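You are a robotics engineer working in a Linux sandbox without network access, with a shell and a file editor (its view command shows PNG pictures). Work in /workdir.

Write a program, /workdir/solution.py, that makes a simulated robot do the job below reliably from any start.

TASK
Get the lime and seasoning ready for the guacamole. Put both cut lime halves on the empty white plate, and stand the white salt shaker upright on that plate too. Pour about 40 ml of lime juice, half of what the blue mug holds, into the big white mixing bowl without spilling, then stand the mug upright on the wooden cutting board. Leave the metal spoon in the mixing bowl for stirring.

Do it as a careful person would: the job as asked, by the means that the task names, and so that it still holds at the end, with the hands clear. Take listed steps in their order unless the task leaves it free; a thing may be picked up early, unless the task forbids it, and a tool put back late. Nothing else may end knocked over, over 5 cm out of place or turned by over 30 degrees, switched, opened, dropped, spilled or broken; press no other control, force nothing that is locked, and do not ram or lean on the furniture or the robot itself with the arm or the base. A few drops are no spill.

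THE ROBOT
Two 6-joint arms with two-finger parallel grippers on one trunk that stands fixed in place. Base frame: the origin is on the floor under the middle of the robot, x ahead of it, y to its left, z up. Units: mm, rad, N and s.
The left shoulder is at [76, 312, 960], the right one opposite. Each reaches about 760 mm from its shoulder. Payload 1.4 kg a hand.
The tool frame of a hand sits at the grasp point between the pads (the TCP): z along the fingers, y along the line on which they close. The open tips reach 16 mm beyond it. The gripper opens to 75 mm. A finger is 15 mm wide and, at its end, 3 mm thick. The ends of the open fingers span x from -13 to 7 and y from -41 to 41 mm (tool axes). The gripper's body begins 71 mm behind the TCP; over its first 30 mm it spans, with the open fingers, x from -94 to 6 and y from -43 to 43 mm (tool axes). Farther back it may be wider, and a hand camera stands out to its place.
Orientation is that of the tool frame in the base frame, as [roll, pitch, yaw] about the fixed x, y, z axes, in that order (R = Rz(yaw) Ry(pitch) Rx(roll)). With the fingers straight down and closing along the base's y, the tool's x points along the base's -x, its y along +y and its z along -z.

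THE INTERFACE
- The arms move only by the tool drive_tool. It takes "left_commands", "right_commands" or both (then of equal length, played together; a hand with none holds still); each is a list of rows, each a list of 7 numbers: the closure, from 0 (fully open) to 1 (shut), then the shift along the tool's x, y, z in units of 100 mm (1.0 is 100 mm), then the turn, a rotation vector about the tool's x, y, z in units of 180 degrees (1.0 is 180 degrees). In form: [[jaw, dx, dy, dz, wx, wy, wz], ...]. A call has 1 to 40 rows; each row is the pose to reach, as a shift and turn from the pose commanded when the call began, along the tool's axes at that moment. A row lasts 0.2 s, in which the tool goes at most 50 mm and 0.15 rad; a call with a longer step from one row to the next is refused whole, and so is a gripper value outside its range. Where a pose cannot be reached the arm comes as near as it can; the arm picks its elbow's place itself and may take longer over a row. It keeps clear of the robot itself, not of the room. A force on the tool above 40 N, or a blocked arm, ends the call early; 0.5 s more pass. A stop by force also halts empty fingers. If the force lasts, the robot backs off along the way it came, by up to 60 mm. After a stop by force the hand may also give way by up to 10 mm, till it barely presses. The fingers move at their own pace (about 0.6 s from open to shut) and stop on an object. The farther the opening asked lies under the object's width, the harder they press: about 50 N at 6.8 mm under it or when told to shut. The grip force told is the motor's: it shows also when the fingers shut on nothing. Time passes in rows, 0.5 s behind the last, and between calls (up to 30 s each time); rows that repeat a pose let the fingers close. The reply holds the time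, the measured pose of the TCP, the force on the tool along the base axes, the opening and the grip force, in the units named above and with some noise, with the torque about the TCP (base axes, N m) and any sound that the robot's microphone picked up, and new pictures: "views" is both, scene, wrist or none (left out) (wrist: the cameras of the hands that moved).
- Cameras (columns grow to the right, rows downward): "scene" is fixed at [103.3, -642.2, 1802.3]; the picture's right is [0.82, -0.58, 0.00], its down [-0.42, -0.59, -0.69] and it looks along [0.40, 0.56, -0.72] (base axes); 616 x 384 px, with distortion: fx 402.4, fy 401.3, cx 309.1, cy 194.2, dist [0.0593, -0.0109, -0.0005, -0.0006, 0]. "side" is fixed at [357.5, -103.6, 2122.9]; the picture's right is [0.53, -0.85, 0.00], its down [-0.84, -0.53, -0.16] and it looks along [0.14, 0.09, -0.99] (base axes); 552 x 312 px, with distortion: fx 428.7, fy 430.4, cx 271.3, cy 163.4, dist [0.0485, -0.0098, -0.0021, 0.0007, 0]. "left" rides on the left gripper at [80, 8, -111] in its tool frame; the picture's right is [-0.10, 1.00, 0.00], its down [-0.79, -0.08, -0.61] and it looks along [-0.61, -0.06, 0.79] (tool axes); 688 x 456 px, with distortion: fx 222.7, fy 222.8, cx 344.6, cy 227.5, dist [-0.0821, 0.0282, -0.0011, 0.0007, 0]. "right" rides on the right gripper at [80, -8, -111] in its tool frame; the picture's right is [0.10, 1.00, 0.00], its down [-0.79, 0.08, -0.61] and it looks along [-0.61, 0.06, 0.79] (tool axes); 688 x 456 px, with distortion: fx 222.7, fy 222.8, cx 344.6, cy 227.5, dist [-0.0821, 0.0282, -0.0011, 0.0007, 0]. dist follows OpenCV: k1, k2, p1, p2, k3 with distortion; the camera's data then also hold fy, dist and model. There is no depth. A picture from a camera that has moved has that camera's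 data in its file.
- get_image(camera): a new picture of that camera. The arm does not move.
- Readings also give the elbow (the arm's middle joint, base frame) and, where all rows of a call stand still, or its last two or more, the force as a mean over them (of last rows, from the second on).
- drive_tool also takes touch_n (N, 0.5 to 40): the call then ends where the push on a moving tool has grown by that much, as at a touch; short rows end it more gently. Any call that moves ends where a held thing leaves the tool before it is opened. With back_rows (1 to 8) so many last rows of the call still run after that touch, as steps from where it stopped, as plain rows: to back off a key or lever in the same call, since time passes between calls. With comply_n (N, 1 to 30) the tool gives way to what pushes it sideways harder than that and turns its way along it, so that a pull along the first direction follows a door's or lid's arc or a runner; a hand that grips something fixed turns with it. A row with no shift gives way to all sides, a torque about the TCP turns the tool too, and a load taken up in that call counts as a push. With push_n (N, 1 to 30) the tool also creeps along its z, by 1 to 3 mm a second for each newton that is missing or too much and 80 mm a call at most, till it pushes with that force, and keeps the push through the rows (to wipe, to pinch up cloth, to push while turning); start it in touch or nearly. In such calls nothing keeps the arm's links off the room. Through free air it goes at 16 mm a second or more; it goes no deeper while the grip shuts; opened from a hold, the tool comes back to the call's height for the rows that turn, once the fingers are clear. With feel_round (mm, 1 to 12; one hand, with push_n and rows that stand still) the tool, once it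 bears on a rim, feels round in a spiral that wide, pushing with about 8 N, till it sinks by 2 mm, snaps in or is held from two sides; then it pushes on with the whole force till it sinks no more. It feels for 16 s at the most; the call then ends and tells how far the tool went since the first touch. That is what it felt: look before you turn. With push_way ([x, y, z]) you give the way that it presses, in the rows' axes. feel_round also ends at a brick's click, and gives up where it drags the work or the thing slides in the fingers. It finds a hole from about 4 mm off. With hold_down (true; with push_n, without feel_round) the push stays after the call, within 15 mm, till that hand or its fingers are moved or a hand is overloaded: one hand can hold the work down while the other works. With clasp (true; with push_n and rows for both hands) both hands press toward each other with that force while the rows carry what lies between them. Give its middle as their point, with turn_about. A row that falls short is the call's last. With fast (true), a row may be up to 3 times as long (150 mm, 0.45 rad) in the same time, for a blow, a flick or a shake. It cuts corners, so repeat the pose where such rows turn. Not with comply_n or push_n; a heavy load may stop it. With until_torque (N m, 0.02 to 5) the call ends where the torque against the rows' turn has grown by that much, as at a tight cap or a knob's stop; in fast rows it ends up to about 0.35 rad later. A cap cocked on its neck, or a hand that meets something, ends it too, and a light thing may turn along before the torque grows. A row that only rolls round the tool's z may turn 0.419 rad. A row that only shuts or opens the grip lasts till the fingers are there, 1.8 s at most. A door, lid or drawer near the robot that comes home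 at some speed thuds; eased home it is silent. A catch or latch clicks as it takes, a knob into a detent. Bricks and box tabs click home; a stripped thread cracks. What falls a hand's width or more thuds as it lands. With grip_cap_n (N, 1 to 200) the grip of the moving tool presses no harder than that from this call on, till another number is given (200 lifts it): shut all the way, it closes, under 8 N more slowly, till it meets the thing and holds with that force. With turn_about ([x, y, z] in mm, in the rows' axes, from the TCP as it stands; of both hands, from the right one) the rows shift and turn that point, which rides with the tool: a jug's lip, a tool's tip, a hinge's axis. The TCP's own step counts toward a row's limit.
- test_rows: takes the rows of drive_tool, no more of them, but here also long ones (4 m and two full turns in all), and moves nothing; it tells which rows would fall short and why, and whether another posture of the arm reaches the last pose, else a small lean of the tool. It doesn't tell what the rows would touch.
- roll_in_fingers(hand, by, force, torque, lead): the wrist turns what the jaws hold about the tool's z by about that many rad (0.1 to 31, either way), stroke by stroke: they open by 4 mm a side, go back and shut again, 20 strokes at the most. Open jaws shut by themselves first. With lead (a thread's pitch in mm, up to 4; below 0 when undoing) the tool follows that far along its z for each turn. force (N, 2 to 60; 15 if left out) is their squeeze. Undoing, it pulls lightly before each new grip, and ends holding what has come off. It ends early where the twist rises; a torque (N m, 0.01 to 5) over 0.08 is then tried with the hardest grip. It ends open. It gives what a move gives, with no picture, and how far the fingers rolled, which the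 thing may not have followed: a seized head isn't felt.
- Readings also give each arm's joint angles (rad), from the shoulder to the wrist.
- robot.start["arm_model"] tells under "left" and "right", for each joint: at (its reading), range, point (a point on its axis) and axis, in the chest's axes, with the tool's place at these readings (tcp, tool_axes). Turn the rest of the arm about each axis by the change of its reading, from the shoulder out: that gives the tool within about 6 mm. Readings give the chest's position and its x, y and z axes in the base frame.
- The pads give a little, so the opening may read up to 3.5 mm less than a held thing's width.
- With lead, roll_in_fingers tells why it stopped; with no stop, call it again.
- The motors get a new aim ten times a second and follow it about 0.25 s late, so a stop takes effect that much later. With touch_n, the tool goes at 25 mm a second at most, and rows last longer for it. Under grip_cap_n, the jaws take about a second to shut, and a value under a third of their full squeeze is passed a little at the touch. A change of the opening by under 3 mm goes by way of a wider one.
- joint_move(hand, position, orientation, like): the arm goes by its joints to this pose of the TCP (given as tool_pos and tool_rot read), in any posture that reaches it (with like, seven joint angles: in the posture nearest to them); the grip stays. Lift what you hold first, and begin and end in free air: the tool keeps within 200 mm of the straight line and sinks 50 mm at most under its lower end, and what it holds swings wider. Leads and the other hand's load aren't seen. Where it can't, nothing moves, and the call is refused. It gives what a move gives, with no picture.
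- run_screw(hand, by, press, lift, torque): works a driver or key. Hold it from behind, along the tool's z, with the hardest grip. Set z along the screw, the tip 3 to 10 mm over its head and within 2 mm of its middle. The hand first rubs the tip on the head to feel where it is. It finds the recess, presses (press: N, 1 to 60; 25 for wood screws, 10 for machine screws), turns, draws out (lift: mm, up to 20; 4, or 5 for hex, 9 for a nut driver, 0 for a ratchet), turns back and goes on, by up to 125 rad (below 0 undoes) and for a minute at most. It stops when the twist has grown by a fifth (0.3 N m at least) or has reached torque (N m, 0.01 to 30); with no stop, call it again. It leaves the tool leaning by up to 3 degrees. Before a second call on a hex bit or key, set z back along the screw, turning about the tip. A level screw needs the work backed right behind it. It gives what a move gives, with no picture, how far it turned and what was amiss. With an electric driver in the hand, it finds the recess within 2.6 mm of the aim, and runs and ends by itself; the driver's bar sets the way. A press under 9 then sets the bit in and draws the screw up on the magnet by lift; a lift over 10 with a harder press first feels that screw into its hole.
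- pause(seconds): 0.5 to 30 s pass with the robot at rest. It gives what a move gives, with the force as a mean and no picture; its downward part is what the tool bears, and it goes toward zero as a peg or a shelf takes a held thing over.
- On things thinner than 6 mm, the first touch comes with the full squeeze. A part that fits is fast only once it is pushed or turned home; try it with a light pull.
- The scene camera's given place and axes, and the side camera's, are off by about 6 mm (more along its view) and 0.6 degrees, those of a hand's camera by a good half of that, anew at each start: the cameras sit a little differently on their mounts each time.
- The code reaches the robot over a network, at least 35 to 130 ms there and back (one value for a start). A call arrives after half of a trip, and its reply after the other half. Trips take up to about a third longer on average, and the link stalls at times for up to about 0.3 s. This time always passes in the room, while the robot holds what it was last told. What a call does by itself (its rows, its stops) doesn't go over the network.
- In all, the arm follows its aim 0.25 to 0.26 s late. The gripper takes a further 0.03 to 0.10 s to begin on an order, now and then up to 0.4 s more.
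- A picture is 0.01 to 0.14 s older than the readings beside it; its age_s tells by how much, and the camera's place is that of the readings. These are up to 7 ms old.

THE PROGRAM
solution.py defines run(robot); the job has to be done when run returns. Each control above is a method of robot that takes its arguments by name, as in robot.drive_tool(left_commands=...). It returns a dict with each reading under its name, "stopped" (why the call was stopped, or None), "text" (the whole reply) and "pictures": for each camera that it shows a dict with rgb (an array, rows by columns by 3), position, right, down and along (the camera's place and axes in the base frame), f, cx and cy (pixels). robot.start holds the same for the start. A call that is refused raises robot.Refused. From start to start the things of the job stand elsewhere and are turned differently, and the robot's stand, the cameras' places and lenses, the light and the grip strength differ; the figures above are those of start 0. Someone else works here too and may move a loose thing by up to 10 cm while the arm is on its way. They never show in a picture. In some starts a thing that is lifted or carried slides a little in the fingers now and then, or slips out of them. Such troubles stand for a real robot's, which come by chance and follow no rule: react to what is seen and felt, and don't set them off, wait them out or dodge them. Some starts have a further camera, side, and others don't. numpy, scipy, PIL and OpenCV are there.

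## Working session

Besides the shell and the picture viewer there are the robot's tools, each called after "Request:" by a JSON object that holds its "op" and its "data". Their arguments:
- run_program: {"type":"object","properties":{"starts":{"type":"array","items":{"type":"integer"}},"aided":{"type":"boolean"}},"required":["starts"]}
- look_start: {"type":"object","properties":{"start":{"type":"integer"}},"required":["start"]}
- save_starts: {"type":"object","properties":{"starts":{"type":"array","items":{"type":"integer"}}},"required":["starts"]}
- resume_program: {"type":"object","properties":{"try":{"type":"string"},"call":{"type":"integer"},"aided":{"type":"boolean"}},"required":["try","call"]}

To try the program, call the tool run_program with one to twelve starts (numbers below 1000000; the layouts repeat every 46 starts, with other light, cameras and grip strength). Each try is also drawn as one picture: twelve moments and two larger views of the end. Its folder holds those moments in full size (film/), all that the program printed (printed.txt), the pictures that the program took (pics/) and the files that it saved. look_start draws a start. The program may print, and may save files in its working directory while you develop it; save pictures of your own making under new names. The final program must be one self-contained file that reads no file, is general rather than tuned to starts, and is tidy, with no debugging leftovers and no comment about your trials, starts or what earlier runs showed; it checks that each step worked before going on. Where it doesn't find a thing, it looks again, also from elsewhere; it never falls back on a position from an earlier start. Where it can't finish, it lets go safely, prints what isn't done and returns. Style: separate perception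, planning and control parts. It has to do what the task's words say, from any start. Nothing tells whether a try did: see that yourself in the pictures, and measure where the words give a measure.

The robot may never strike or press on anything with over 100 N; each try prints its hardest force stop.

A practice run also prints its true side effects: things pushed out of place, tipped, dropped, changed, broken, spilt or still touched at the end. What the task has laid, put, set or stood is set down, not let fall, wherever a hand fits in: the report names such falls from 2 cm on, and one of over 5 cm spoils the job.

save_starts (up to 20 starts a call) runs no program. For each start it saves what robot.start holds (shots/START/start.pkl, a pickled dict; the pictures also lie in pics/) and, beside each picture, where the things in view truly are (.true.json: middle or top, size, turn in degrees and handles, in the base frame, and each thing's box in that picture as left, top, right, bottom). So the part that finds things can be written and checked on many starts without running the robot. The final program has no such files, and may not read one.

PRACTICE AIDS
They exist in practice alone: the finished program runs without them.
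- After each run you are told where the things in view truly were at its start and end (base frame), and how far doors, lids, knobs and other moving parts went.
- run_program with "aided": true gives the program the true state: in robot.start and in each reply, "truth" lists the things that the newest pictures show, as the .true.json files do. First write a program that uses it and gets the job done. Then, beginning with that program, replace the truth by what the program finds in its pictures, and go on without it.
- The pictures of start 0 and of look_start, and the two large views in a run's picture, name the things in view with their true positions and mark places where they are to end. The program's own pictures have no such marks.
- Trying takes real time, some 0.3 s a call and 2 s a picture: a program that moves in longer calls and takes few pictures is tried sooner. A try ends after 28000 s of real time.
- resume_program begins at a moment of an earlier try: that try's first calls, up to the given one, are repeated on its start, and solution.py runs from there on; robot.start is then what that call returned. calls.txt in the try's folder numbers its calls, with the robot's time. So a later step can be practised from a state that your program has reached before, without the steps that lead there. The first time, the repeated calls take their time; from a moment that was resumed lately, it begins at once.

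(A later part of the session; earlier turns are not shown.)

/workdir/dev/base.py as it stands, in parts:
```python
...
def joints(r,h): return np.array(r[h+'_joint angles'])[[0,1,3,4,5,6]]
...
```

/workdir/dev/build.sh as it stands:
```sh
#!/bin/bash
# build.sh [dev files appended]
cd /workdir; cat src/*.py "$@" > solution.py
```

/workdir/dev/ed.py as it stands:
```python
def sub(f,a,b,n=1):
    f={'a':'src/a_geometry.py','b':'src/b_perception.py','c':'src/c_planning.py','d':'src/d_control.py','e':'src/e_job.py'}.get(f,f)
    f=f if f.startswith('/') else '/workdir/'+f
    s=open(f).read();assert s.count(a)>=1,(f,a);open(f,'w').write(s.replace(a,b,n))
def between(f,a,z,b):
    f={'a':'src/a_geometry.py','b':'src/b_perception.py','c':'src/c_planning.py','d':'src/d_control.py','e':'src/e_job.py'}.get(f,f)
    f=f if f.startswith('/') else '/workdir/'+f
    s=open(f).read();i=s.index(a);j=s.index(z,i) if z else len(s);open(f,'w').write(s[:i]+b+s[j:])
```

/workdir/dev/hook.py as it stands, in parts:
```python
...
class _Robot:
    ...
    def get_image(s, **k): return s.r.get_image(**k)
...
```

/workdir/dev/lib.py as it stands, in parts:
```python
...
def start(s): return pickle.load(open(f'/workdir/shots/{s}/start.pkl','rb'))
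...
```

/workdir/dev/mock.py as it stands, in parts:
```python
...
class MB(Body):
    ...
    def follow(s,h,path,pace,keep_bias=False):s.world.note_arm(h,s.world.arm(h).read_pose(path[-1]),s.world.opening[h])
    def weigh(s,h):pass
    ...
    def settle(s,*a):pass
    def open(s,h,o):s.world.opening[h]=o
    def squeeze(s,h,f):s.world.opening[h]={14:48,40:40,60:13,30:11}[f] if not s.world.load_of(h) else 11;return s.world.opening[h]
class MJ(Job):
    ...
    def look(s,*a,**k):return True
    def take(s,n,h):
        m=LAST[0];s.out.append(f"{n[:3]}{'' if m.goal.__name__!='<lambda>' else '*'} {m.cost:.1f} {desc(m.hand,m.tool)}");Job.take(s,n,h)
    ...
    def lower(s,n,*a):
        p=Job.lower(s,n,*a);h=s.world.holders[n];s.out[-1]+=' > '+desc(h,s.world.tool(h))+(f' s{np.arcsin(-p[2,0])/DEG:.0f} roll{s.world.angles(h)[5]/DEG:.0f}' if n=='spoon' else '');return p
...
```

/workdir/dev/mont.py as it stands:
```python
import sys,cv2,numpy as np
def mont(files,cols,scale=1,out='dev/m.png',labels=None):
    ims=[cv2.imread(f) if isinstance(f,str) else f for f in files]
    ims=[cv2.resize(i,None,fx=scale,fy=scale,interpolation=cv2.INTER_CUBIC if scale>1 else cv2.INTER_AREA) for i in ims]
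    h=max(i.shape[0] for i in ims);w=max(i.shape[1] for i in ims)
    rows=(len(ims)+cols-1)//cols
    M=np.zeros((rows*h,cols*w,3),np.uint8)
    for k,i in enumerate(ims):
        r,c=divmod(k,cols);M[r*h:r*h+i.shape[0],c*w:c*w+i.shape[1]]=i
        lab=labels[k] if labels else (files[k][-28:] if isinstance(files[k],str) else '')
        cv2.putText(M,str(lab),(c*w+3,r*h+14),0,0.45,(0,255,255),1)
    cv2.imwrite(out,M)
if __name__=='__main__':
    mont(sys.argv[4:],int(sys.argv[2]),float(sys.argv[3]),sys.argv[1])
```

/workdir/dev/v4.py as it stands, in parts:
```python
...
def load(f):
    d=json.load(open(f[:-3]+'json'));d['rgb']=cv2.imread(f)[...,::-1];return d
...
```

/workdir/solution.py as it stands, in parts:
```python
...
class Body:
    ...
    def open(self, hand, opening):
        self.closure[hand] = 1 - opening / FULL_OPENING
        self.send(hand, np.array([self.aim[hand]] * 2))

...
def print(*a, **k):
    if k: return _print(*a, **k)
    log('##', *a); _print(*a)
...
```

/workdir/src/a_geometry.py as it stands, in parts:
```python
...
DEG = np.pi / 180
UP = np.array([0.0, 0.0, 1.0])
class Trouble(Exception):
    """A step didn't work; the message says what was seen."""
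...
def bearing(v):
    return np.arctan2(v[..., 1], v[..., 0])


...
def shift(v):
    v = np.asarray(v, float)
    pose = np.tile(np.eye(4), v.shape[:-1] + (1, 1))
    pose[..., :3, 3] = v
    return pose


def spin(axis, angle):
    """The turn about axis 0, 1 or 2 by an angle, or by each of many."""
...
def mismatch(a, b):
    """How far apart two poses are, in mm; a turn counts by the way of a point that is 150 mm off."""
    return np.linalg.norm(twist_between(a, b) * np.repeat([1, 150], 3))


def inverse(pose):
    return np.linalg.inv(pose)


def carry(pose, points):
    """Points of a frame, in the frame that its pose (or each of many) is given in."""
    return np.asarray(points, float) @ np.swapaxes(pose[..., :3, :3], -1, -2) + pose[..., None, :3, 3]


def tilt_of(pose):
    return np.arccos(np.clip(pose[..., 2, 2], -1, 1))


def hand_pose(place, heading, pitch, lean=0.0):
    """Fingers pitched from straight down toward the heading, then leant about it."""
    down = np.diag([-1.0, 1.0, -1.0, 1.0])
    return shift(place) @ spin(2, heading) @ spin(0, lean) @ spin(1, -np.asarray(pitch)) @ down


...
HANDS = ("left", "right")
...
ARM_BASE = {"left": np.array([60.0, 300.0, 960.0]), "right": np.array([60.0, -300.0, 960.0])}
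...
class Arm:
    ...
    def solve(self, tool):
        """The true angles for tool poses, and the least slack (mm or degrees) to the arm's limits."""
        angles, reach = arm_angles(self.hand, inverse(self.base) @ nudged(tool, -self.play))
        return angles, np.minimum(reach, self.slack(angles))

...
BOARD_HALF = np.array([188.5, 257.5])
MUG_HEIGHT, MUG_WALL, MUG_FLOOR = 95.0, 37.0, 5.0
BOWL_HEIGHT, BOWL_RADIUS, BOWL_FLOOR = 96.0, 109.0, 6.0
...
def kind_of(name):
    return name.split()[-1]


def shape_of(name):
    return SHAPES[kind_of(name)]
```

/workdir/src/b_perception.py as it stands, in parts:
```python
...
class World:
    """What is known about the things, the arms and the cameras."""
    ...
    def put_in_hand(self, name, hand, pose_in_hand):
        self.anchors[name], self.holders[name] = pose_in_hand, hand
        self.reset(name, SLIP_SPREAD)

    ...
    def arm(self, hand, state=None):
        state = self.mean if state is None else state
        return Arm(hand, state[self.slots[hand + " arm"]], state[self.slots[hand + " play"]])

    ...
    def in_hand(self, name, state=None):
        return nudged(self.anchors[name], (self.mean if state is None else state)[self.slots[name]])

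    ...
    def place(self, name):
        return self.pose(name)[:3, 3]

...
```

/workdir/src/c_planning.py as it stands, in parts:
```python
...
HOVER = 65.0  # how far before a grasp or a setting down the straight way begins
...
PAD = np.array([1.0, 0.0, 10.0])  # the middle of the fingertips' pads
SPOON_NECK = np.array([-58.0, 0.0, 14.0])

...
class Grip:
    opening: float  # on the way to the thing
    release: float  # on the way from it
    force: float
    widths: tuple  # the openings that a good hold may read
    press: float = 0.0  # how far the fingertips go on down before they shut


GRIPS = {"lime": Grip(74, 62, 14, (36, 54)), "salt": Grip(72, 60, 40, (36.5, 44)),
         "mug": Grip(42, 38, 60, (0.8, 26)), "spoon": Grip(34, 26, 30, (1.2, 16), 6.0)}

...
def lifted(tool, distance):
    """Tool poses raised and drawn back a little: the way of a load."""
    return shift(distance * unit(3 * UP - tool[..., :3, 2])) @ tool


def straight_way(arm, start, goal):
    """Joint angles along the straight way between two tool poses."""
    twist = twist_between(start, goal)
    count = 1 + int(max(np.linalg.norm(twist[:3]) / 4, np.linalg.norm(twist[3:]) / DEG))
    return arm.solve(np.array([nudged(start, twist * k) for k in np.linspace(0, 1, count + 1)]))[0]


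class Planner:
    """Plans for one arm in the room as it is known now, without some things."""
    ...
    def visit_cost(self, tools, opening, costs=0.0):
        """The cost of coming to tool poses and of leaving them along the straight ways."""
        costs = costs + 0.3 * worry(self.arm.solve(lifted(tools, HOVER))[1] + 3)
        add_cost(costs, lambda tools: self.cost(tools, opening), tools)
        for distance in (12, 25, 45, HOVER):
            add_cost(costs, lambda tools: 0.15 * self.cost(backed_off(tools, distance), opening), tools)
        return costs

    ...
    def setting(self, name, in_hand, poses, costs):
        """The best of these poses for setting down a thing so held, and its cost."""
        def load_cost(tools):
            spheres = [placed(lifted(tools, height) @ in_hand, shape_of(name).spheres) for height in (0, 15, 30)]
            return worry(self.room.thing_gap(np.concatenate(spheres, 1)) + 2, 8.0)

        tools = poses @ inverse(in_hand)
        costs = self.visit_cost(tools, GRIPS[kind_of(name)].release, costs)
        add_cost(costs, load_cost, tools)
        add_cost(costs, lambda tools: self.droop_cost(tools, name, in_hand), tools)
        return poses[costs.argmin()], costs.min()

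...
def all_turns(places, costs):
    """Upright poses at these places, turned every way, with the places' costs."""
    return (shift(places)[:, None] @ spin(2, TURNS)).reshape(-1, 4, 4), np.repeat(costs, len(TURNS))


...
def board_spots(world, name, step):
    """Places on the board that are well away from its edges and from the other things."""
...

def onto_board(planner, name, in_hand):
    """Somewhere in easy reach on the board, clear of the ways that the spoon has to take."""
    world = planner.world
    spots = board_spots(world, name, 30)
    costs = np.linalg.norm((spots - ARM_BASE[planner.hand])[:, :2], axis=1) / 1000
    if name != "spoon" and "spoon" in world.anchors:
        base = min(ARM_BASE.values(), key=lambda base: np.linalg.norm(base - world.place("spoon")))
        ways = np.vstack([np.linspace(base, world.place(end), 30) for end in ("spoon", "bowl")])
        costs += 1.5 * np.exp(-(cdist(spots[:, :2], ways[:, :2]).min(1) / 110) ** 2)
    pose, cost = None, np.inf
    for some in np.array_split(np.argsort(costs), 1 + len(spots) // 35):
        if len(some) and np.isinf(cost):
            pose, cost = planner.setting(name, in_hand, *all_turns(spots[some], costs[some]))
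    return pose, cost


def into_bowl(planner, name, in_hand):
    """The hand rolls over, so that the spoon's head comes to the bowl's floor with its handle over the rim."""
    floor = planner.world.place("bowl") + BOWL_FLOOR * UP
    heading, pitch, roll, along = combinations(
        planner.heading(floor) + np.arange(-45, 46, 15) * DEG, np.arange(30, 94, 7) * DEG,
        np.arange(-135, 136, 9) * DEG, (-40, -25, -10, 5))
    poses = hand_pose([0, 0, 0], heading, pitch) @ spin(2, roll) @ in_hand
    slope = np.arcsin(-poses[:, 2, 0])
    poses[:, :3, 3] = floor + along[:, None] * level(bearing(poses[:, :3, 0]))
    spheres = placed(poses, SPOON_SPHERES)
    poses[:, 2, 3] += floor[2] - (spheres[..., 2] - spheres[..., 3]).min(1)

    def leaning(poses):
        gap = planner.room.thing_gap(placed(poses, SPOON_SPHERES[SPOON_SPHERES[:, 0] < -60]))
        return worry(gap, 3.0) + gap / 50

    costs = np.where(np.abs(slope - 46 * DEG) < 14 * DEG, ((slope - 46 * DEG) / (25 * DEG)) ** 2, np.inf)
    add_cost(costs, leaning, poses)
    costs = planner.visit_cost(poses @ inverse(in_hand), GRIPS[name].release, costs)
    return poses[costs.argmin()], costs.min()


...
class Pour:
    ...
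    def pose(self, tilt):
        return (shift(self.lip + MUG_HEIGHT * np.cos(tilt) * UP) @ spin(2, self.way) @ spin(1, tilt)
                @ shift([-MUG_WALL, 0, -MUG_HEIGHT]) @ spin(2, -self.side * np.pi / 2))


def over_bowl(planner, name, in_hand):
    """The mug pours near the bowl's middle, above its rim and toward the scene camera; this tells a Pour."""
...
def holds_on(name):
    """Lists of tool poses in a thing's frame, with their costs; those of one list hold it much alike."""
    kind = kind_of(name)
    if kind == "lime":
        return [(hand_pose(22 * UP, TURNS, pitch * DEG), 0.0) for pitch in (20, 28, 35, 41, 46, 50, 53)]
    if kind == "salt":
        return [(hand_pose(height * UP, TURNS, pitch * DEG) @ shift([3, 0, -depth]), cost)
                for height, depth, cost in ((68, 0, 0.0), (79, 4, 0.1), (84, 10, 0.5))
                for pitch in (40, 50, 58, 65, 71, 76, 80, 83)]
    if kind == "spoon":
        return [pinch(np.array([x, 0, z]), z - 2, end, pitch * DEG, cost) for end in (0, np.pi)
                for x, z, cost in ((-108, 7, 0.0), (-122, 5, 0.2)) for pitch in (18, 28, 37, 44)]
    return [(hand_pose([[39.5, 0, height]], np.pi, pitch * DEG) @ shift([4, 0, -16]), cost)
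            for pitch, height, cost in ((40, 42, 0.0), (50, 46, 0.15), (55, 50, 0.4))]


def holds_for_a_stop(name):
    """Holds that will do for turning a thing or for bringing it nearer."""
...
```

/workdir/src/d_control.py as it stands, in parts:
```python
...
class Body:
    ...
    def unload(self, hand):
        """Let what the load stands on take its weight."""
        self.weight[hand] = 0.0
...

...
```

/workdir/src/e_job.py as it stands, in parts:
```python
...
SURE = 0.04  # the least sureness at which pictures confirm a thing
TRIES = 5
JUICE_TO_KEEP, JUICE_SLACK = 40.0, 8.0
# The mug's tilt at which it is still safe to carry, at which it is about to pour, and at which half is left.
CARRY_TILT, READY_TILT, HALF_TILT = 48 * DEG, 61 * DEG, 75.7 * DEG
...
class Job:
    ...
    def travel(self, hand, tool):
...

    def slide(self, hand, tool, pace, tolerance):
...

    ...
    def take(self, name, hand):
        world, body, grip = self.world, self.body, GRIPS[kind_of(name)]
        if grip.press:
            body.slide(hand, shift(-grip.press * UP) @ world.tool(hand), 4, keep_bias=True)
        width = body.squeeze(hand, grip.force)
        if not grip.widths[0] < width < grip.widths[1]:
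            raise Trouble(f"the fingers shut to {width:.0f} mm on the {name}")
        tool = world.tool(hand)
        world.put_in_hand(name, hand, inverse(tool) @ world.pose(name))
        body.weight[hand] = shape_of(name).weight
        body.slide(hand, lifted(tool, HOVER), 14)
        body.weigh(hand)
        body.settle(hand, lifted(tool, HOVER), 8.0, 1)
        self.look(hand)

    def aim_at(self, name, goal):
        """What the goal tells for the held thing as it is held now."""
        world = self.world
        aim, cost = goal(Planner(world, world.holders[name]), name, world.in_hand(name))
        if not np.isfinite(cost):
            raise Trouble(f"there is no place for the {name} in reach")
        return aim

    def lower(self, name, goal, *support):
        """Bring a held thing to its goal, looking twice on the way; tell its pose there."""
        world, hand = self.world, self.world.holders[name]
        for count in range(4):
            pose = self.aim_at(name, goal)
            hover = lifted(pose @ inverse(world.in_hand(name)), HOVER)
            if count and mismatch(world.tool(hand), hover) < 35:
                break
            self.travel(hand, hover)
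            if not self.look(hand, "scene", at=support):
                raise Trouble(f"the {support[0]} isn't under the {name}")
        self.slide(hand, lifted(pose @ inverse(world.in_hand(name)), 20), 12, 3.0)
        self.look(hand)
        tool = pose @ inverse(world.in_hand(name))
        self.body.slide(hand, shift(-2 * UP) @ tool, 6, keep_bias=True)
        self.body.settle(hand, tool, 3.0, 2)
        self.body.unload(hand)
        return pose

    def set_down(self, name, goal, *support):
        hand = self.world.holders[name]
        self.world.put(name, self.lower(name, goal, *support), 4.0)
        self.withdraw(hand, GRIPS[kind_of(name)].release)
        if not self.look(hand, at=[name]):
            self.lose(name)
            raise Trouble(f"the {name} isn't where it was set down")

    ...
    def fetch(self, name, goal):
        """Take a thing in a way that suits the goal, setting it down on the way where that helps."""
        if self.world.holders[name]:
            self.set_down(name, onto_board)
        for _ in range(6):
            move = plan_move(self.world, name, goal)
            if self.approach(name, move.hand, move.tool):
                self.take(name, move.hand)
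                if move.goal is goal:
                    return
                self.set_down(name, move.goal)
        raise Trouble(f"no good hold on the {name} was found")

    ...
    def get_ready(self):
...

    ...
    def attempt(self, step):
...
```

```bash
cd /workdir; python - <<'E'
import pickle,numpy as np
from scipy.spatial.transform import Rotation as R
f=open('runs/022_start250/joints.pkl','rb');D={}
while 1:
    try:r=pickle.load(f);D[r[0]]=r
    except EOFError:break
aim=D[148][2][-1];P=D[149][2]
print((P[:,:3,3]-aim[:3,3]).round(0).tolist())
calls=[]
for a,b in ((0,2),(2,4),(4,5),(5,6),(6,7),(7,8),(8,10),(10,12)):
    s=np.linalg.inv(aim)@P[a:b];calls.append(np.c_[np.ones(len(s)),s[:,:3,3]/100,R.from_matrix(s[:,:3,:3]).as_rotvec()/np.pi].round(5).tolist());aim=P[b-1]
open('solution.py','w').write(f'''import cv2,numpy as np
CALLS={calls}
def run(robot):
    for i,c in enumerate(CALLS):
        r=robot.drive_tool(right_commands=c,views="wrist")
        cv2.imwrite(f"s{{i}}.jpg",np.asarray(r["pictures"]["right"]["rgb"])[...,::-1])
        print(r["t"],r["right_tool_pos"],r["right_width"],r["right_gripper_force"],[(t.get("centre"),t.get("foot_top_z")) for t in r["truth"] if t["name"]=="mug"][:1])
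''')
E
```

```text
[[1.0, 1.0, 7.0], [3.0, 2.0, 20.0], [5.0, 4.0, 34.0], [7.0, 6.0, 47.0], [3.0, 5.0, 61.0], [-0.0, 5.0, 74.0], [-4.0, 5.0, 87.0], [-7.0, 6.0, 101.0], [-9.0, 6.0, 107.0], [-9.0, 6.0, 107.0], [-9.0, 6.0, 107.0], [-9.0, 6.0, 94.0]]
```

Request:
{"op": "resume_program", "data": {"try": "022_start250", "call": 148, "aided": true}}

```text
start 250: the program ran to its end; ended at 285 s after 8 calls; force stops 0; side effects: mug is still touched; picture: runs/023_start250/film.png
truly, at the start (base frame, mm): lime half middle [668.0, -234.0, 948.0], turned -180.0 degrees; side plate top [661.0, -490.0, 921.0], turned 1.0 degrees; lime half middle [604.0, -228.0, 948.0], turned -140.0 degrees; salt shaker middle [752.0, -228.0, 980.0], turned -5.0 degrees; mug middle [567.0, -54.0, 982.0], turned 117.0 degrees; mixing bowl middle [760.0, -60.0, 983.0], turned 180.0 degrees; cutting board top [674.0, -90.0, 935.0], turned 180.0 degrees; spoon middle [660.0, 115.0, 944.0], turned -168.0 degrees; red onion middle [480.0, 550.0, 948.0], turned 180.0 degrees; dishwasher start button middle [462.0, -40.0, 825.0], slid to -0.0 (shut 0.0, open 2.0); cutlery drawer middle [567.0, 515.0, 752.0], slid to 0.0 (shut 0.0, open 360.0); dishwasher power button middle [462.0, 20.0, 825.0], slid to -0.0 (shut 0.0, open 2.0); cilantro bunch middle [479.0, 697.0, 953.0], turned 180.0 degrees; side plate middle [661.0, -490.0, 925.0], turned 1.0 degrees; dishwasher door middle [493.0, -228.0, 524.0], turned to -0.0 degrees (shut 0.0, open 88.0); cutting board middle [674.0, -90.0, 925.0], turned -179.0 degrees
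truly, at the end (base frame, mm): lime half middle [660.0, -522.0, 935.0], turned 143.0 degrees; side plate top [661.0, -490.0, 921.0], turned 1.0 degrees; lime half middle [627.0, -477.0, 935.0], turned -172.0 degrees; salt shaker middle [677.0, -465.0, 967.0], turned -46.0 degrees; mug middle [529.0, -115.0, 1017.0], turned 162.0 degrees; mixing bowl middle [760.0, -60.0, 983.0], turned 180.0 degrees; cutting board top [674.0, -90.0, 935.0], turned -180.0 degrees; spoon middle [660.0, 115.0, 944.0], turned -168.0 degrees; cutting board middle [674.0, -90.0, 925.0], turned -179.0 degrees; dishwasher start button middle [462.0, -40.0, 825.0], slid to -0.0 (shut 0.0, open 2.0); red onion middle [480.0, 550.0, 948.0], turned 180.0 degrees; honey bottle middle [920.0, -122.0, 981.0], turned 55.0 degrees; side plate middle [661.0, -490.0, 925.0], turned 1.0 degrees; lid middle [920.0, -122.0, 925.0], turned 55.0 degrees; kettle switch middle [857.0, 138.0, 953.0], turned to 0.0 degrees (shut 0.0, open 14.0); cilantro bunch middle [479.0, 697.0, 953.0], turned 180.0 degrees
truly, parts that move: dishwasher start button slides from 0 (shut) to 2 (open) mm: -0 at the start, -0 to -0 on the way, -0 at the end; cutlery drawer slides from 0 (shut) to 360 (open) mm: 0 at the start, 0 to 0 on the way, 0 at the end; dishwasher power button slides from 0 (shut) to 2 (open) mm: -0 at the start, -0 to -0 on the way, -0 at the end; dishwasher door turns from 0 (shut) to 88 (open) degrees: -0 at the start, -0 to -0 on the way, -0 at the end; kettle switch turns from 0 (shut) to 14 (open) degrees: 0 at the start, 0 to 0 on the way, 0 at the end
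278.4 [518.5, -107.2, 998.2] 12.9 53.6 [([557.0, -121.0, 983.0], [935.0, 1030.0])]
279.4 [517.4, -105.9, 1002.8] 12.9 54.0 [([555.0, -121.0, 985.0], [934.0, 1035.0])]
280.3 [512.3, -105.9, 1014.7] 12.9 53.5 [([548.0, -120.0, 994.0], [940.0, 1049.0])]
281.2 [509.9, -104.2, 1028.0] 12.8 53.8 [([545.0, -118.0, 1008.0], [953.0, 1062.0])]
282.1 [510.6, -104.5, 1050.2] 15.0 0.9 [([537.0, -115.0, 1001.0], [930.0, 1072.0])]
282.9 [504.2, -105.2, 1058.6] 13.9 54.1 [([530.0, -116.0, 1009.0], [938.0, 1080.0])]
284.0 [503.8, -104.8, 1067.0] 13.9 53.7 [([530.0, -116.0, 1017.0], [946.0, 1088.0])]
285.1 [502.9, -104.2, 1066.3] 13.9 53.7 [([529.0, -115.0, 1017.0], [946.0, 1088.0])]
```

```bash
cd /workdir/runs/023_start250; ls film | head -20; rm -f ../../dev/m.png; python - <<'E'
import cv2,numpy as np,glob
A=[cv2.imread(f's{i}.jpg')[0:300,200:500] for i in (2,3,4,5)]
F=sorted(glob.glob('film/*'));print(cv2.imread(F[0]).shape)
cv2.imwrite('../../dev/m.png',np.hstack(A))
E
```

```text
00_0s.png
01_37s.png
02_54s.png
03_68s.png
04_88s.png
05_107s.png
06_128s.png
07_153s.png
08_185s.png
09_208s.png
10_254s.png
11_285s.png
(400, 640, 3)
```

View /workdir/dev/m.png

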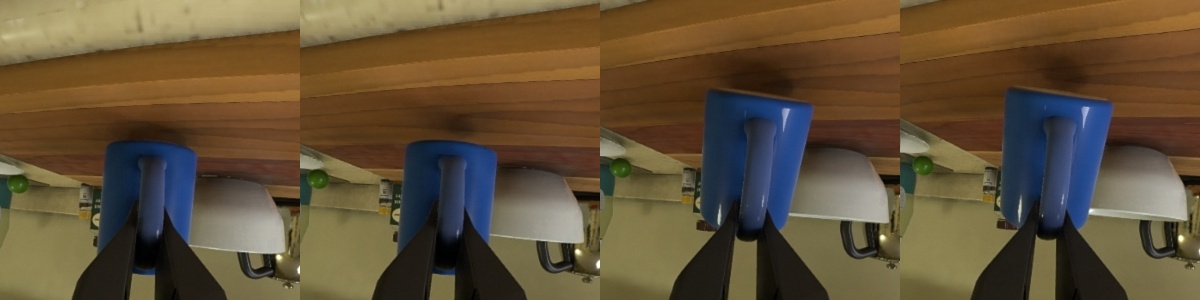

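View /workdir/runs/023_start250/film.png

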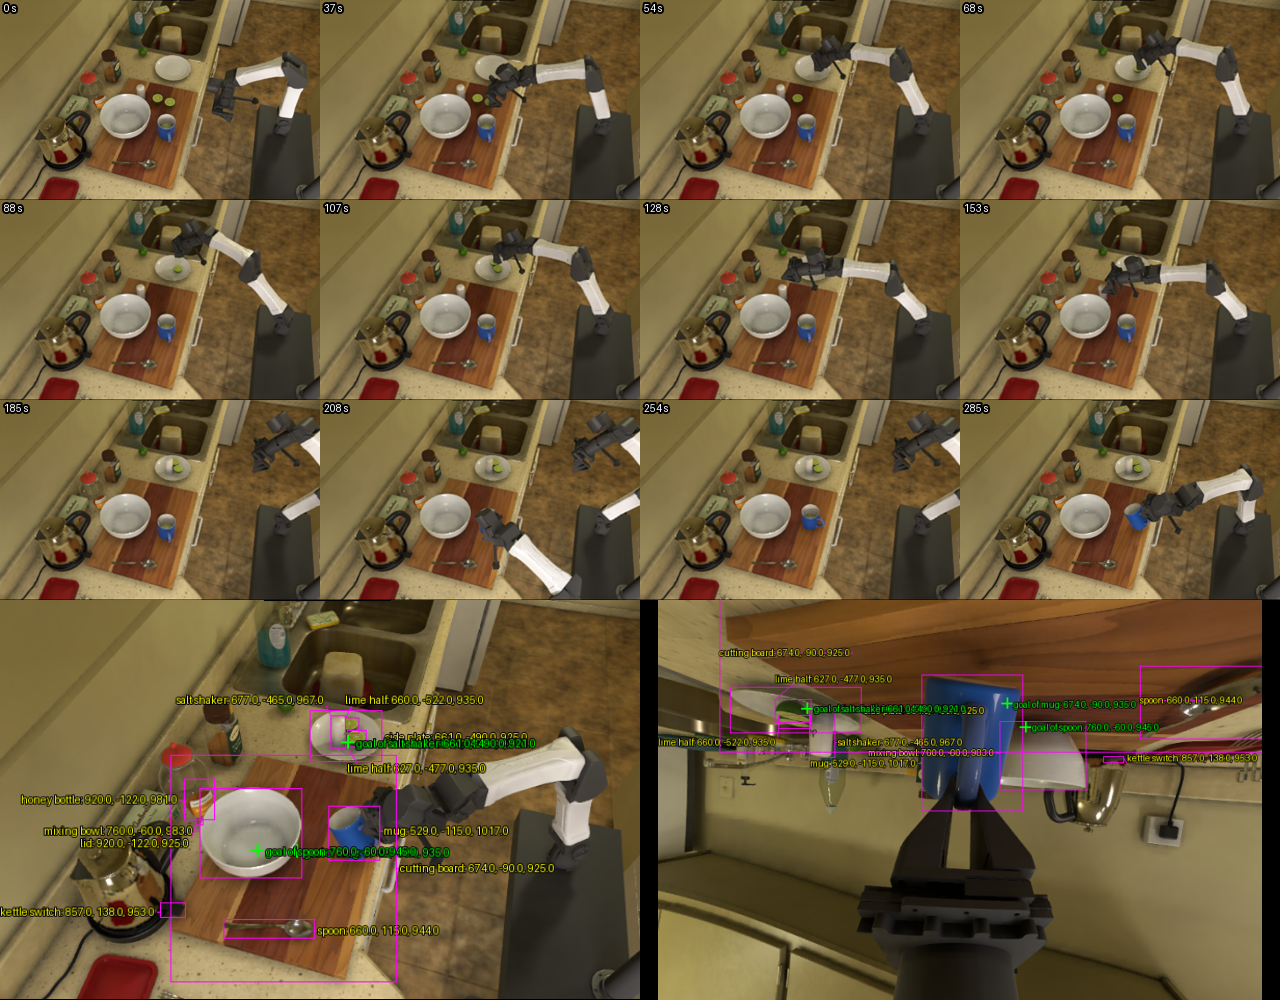

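```bash
cd /workdir; export OMP_NUM_THREADS=1 OPENBLAS_NUM_THREADS=1; cat > dev/q1.py <<'E'
exec(open('/workdir/dev/lib.py').read())
w=World();w.__dict__.update(pickle.load(open('runs/022_start262/w093.pkl','rb'))[0])
for h in HANDS:print(h,w.mean[w.slots[h+' arm']]/np.r_[[DEG]*6,1,1,1,[DEG]*3])
for n in w.anchors:print(n,w.place(n),bearing(w.pose(n)[:3,0])/DEG)
for hand in HANDS:
    t,c=Planner(w,hand),Planner(w,hand,['mug'])
    for tools,extra in holds_for_a_stop('mug')[:3]:
        print(hand,'take',t.visit_cost(w.pose('mug')@tools,42,extra).min(),'pour',over_bowl(c,'mug',inverse(tools[0]))[1],'slack',t.arm.solve(w.pose('mug')@tools)[1])
    C=[t.visit_cost(w.pose('mug')@tools,42,extra).min() for tools,extra in holds_for_a_stop('mug')[3:]]
    print(np.array(C).reshape(2,4,16).min(2))
    for p,z in ((60,54),(65,57),(70,60)):
        tools=hand_pose([[39.5,0,z]],np.pi,p*DEG)@shift([4,0,-16])
        print(hand,p,'take',t.visit_cost(w.pose('mug')@tools,42,0).min(),'pour',over_bowl(c,'mug',inverse(tools[0]))[1])
E
python dev/q1.py
```

```text
left [-0.1  0.   0.  -1.  -0.6  0.3 -2.6  2.5 -1.1 -0.1 -0.1  0. ]
right [  0.1   0.3  -1.   -2.1   0.8   2.4 -10.6  -0.1  -3.6   0.2  -0.3   0.1]
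board [674.8  10.2 914.8] 0.810744270689801
bowl [760.2  39.7 935.2] 0.0
mug [589.8  63.7 935. ] -105.92102105238614
plate [ 692.1 -383.   915.3] -6.390741387223565e-13
first lime [ 656.3 -384.2  921.1] -7.499999999999999
second lime [ 695.  -416.6  921.3] -7.499999999999999
salt [ 713.9 -362.4  921.3] -37.5
spoon [610.  224.4 935. ] 168.14307851175778
left take inf pour inf slack [-149.4]
left take inf pour inf slack [-161.7]
left take inf pour inf slack [-168.6]
[[inf inf inf 0.7]
 [inf inf inf 0.6]]
left 60 take inf pour 0.8643471576649926
left 65 take inf pour 0.47800275955332583
left 70 take inf pour 0.29770287893400005
right take inf pour inf slack [-48.3]
right take inf pour inf slack [-16.1]
right take inf pour inf slack [-0.7]
[[inf inf inf inf]
 [inf inf inf inf]]
right 60 take inf pour inf
right 65 take 0.4383767866208056 pour inf
right 70 take 1.2181159324497837 pour 1.0569810053923159
```

```bash
cd /workdir/dev && python - <<'E'
from ed import *
sub('c','''((40, 42, 0.0), (50, 46, 0.15), (55, 50, 0.4))]''','''((40, 42, 0.0), (50, 46, 0.15), (55, 50, 0.4), (60, 52, 0.7), (66, 55, 1.1))]''')
sub('c','''    press: float = 0.0  # how far the fingertips go on down before they shut
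''','''    press: float = 0.0  # how far the fingertips go on down before they shut
    pace: float = 14.0  # the mm a row at which the thing is lifted
''')
sub('c','''"mug": Grip(42, 38, 60, (0.8, 26)), "spoon": Grip(34, 26, 30, (1.2, 16), 6.0)}''','''"mug": Grip(42, 38, 60, (0.8, 26), pace=4.0), "spoon": Grip(34, 26, 30, (1.2, 16), press=6.0)}''')
sub('c','''SPOON_NECK = np''','''FLATTEST = 70 * DEG  # the hand's pitch up to which its camera stays above what the mug stands on
SPOON_NECK = np''')
sub('c','''def straight_way(arm, start, goal):''','''def landing(name, in_hand):
    """Tool poses in a thing's frame, from where it first touches to where it stands.

    A mug that has swung far in the fingers touches with its foot's edge and is rocked upright about that.
    """
    tool = inverse(in_hand)
    excess = np.pi - tilt_of(tool) - FLATTEST
    if name != "mug" or excess < 2 * DEG:
        return tool[None]
    edge = spin(2, bearing(tool[:3, 2])) @ shift([MUG_FOOT, 0, 0])
    tools = edge @ spin(1, np.linspace(excess, 0, 20)) @ inverse(edge) @ tool
    pads = carry(tools, [PAD])[:, 0]
    return shift(pads - pads[0]) @ tools[0]


def straight_way(arm, start, goal):''')
sub('a','''MUG_HEIGHT, MUG_WALL, MUG_FLOOR = 95.0, 37.0, 5.0''','''MUG_HEIGHT, MUG_WALL, MUG_FLOOR, MUG_FOOT = 95.0, 37.0, 5.0, 35.0''')
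sub('c','''        tools = poses @ inverse(in_hand)
        costs = self.visit_cost(tools, GRIPS[kind_of(name)].release, costs)''','''        in_hand = inverse(landing(name, in_hand)[-1])
        tools = poses @ inverse(in_hand)
        costs = self.visit_cost(tools, GRIPS[kind_of(name)].release, costs)''')
between('c','''def onto_board(planner, name, in_hand):''','''def into_bowl(''','''def best_spot(planner, name, in_hand, spots, costs):
    """The best upright pose at one of the spots; the costlier spots are tried only where the others won't do."""
    pose, cost = None, np.inf
    for some in np.array_split(np.argsort(costs), 1 + len(spots) // 35):
        if len(some) and np.isinf(cost):
            pose, cost = planner.setting(name, in_hand, *all_turns(spots[some], costs[some]))
    return pose, cost


def onto_board(planner, name, in_hand):
    """Somewhere in easy reach on the board, clear of the ways that the spoon has to take."""
    world = planner.world
    spots = board_spots(world, name, 30)
    costs = np.linalg.norm((spots - ARM_BASE[planner.hand])[:, :2], axis=1) / 1000
    if name != "spoon" and "spoon" in world.anchors:
        base = min(ARM_BASE.values(), key=lambda base: np.linalg.norm(base - world.place("spoon")))
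        ways = np.vstack([np.linspace(base, world.place(end), 30) for end in ("spoon", "bowl")])
        costs += 1.5 * np.exp(-(cdist(spots[:, :2], ways[:, :2]).min(1) / 110) ** 2)
    return best_spot(planner, name, in_hand, spots, costs)


def back_on_board(planner, name, in_hand):
    """On the board, near to where the thing is held now."""
    spots = board_spots(planner.world, name, 20)
    costs = np.linalg.norm((spots - planner.world.place(name))[:, :2], axis=1) / 150
    return best_spot(planner, name, in_hand, spots, costs)


''')
between('e','''        tool = world.tool(hand)
        world.put_in_hand(name''','''    def aim_at(''','''        tool = world.tool(hand)
        hold = inverse(tool) @ world.pose(name)
        world.put_in_hand(name, hand, hold)
        body.weight[hand] = shape_of(name).weight
        body.slide(hand, lifted(tool, HOVER), grip.pace)
        body.weigh(hand)
        body.settle(hand, lifted(tool, HOVER), 8.0, 1)
        self.look(hand)
        if name == "mug" and mismatch(hold, world.in_hand(name)) > 50:
            raise Trouble("the mug has swung in the fingers")

''')
between('e','''    def lower(self''','''    def set_down(''','''    def lower(self, name, goal, *support):
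        """Bring a held thing to its goal, looking twice on the way; tell its pose there."""
        world, body, hand = self.world, self.body, self.world.holders[name]
        for count in range(4):
            pose = self.aim_at(name, goal)
            hover = lifted(pose @ landing(name, world.in_hand(name))[0], HOVER)
            if count and mismatch(world.tool(hand), hover) < 35:
                break
            self.travel(hand, hover)
            if not self.look(hand, "scene", at=support):
                raise Trouble(f"the {support[0]} isn't under the {name}")
        self.slide(hand, lifted(pose @ landing(name, world.in_hand(name))[0], 20), 12, 3.0)
        self.look(hand)
        tools = pose @ landing(name, world.in_hand(name))
        body.slide(hand, shift(-2 * UP) @ tools[0], 6, keep_bias=True)
        body.settle(hand, tools[0], 3.0, 2)
        body.unload(hand)
        if len(tools) > 1:
            body.squeeze(hand, LIGHT_GRIP)
            body.follow(hand, world.arm(hand).solve(tools)[0], 4)
        return pose

''')
sub('e','''            self.set_down(name, onto_board)
        for _ in range(6):''','''            self.set_down(name, back_on_board)
        for _ in range(6):''')
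sub('e','''TRIES = 5
''','''TRIES = 5
LIGHT_GRIP = 8.0  # the squeeze at which the mug's handle turns in the fingers
''')
E
cd /workdir; export OMP_NUM_THREADS=1 OPENBLAS_NUM_THREADS=1; cat > dev/resume.py <<'E'

class _Resumed:
    def __init__(s, r):
        s.r = r; s.Refused = r.Refused; s.start = dict(r.start); s.start['pictures'] = {}
        for c in ('scene', 'side', 'left', 'right'):
            try: s.start['pictures'][c] = r.get_image(camera=c)['pictures'][c]
            except Exception: pass
    def __getattr__(s, n): return getattr(s.r, n)
_run1 = run
def run(robot): _run1(_Resumed(robot))
E
cat > dev/x8.py <<'E'

THINGS = ("board", "bowl", "mug", "spoon")
def _exp(robot):
    j = Job(robot); j.get_ready(); j.attempt(j.pour); j.attempt(j.stand_mug)
_run = _exp
E
dev/build.sh dev/hook.py dev/x8.py dev/resume.py; python -c "import solution"; rm -f log.txt joints.pkl; awk 'length>120' src/*.py; sed -i "s/{14:48,40:40,60:13,30:11}/{14:48,40:40,60:13,30:11,8:13}/" dev/mock.py; python dev/mock.py "(32,20,11,0)" pour
```

```text
32 6s mug* 2.3 l p55 h27 > l p55 h-36 | mug 1.7 l p60 h39 POUR sw20 droop7.4 cam-1 > l p60 h2
20 9s mug* 2.0 l p50 h-30 > l p50 h28 | mug 1.7 r p55 h-38 POUR sw-27 droop7.0 cam68 > r p55 h-2
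11 14s mug* 2.5 l p40 h6 > l p40 h-36 | mug* 1.9 r p40 h33 > r p40 h-38 | mug 1.6 l p60 h26 POUR sw20 droop7.4 cam-8 > l p60 h2
0 8s mug* 1.2 r p40 h-29 > r p40 h24 | mug 1.2 l p55 h-16 POUR sw17 droop7.5 cam-3 > l p55 h1
```

Request:
{"op": "resume_program", "data": {"try": "022_start250", "call": 135}}

```text
start 250: the program ran to its end; ended at 451 s after 100 calls; force stops 0; side effects: none; picture: runs/024_start250/film.png
truly, at the start (base frame, mm): lime half middle [668.0, -234.0, 948.0], turned -180.0 degrees; side plate top [661.0, -490.0, 921.0], turned 1.0 degrees; lime half middle [604.0, -228.0, 948.0], turned -140.0 degrees; salt shaker middle [752.0, -228.0, 980.0], turned -5.0 degrees; mug middle [567.0, -54.0, 982.0], turned 117.0 degrees; mixing bowl middle [760.0, -60.0, 983.0], turned 180.0 degrees; cutting board top [674.0, -90.0, 935.0], turned 180.0 degrees; spoon middle [660.0, 115.0, 944.0], turned -168.0 degrees; red onion middle [480.0, 550.0, 948.0], turned 180.0 degrees; dishwasher start button middle [462.0, -40.0, 825.0], slid to -0.0 (shut 0.0, open 2.0); cutlery drawer middle [567.0, 515.0, 752.0], slid to 0.0 (shut 0.0, open 360.0); dishwasher power button middle [462.0, 20.0, 825.0], slid to -0.0 (shut 0.0, open 2.0); cilantro bunch middle [479.0, 697.0, 953.0], turned 180.0 degrees; side plate middle [661.0, -490.0, 925.0], turned 1.0 degrees; dishwasher door middle [493.0, -228.0, 524.0], turned to -0.0 degrees (shut 0.0, open 88.0); cutting board middle [674.0, -90.0, 925.0], turned -179.0 degrees
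truly, at the end (base frame, mm): lime half middle [660.0, -522.0, 935.0], turned 143.0 degrees; side plate top [661.0, -490.0, 921.0], turned 1.0 degrees; lime half middle [627.0, -477.0, 935.0], turned -172.0 degrees; salt shaker middle [677.0, -465.0, 967.0], turned -46.0 degrees; mug middle [559.0, -292.0, 982.0], turned -172.0 degrees; mixing bowl middle [760.0, -60.0, 983.0], turned -180.0 degrees; cutting board top [674.0, -90.0, 935.0], turned -180.0 degrees; spoon middle [660.0, 115.0, 944.0], turned -168.0 degrees; side plate middle [661.0, -490.0, 925.0], turned 1.0 degrees; cutting board middle [674.0, -89.0, 925.0], turned -179.0 degrees; dishwasher start button middle [462.0, -40.0, 825.0], slid to -0.0 (shut 0.0, open 2.0); red onion middle [480.0, 550.0, 948.0], turned 180.0 degrees; dishwasher power button middle [462.0, 20.0, 825.0], slid to -0.0 (shut 0.0, open 2.0); cilantro bunch middle [479.0, 697.0, 953.0], turned 180.0 degrees
truly, parts that move: dishwasher start button slides from 0 (shut) to 2 (open) mm: -0 at the start, -0 to -0 on the way, -0 at the end; cutlery drawer slides from 0 (shut) to 360 (open) mm: 0 at the start, 0 to 0 on the way, 0 at the end; dishwasher power button slides from 0 (shut) to 2 (open) mm: -0 at the start, -0 to -0 on the way, -0 at the end; dishwasher door turns from 0 (shut) to 88 (open) degrees: -0 at the start, -0 to -0 on the way, -0 at the end; kettle switch turns from 0 (shut) to 14 (open) degrees: 0 at the start, 0 to 0 on the way, 0 at the end; tea box lid turns from 0 (shut) to 100 (open) degrees: -0 at the start, -0 to -0 on the way, -0 at the end
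Trouble: the mug doesn't come to rest over the bowl
```

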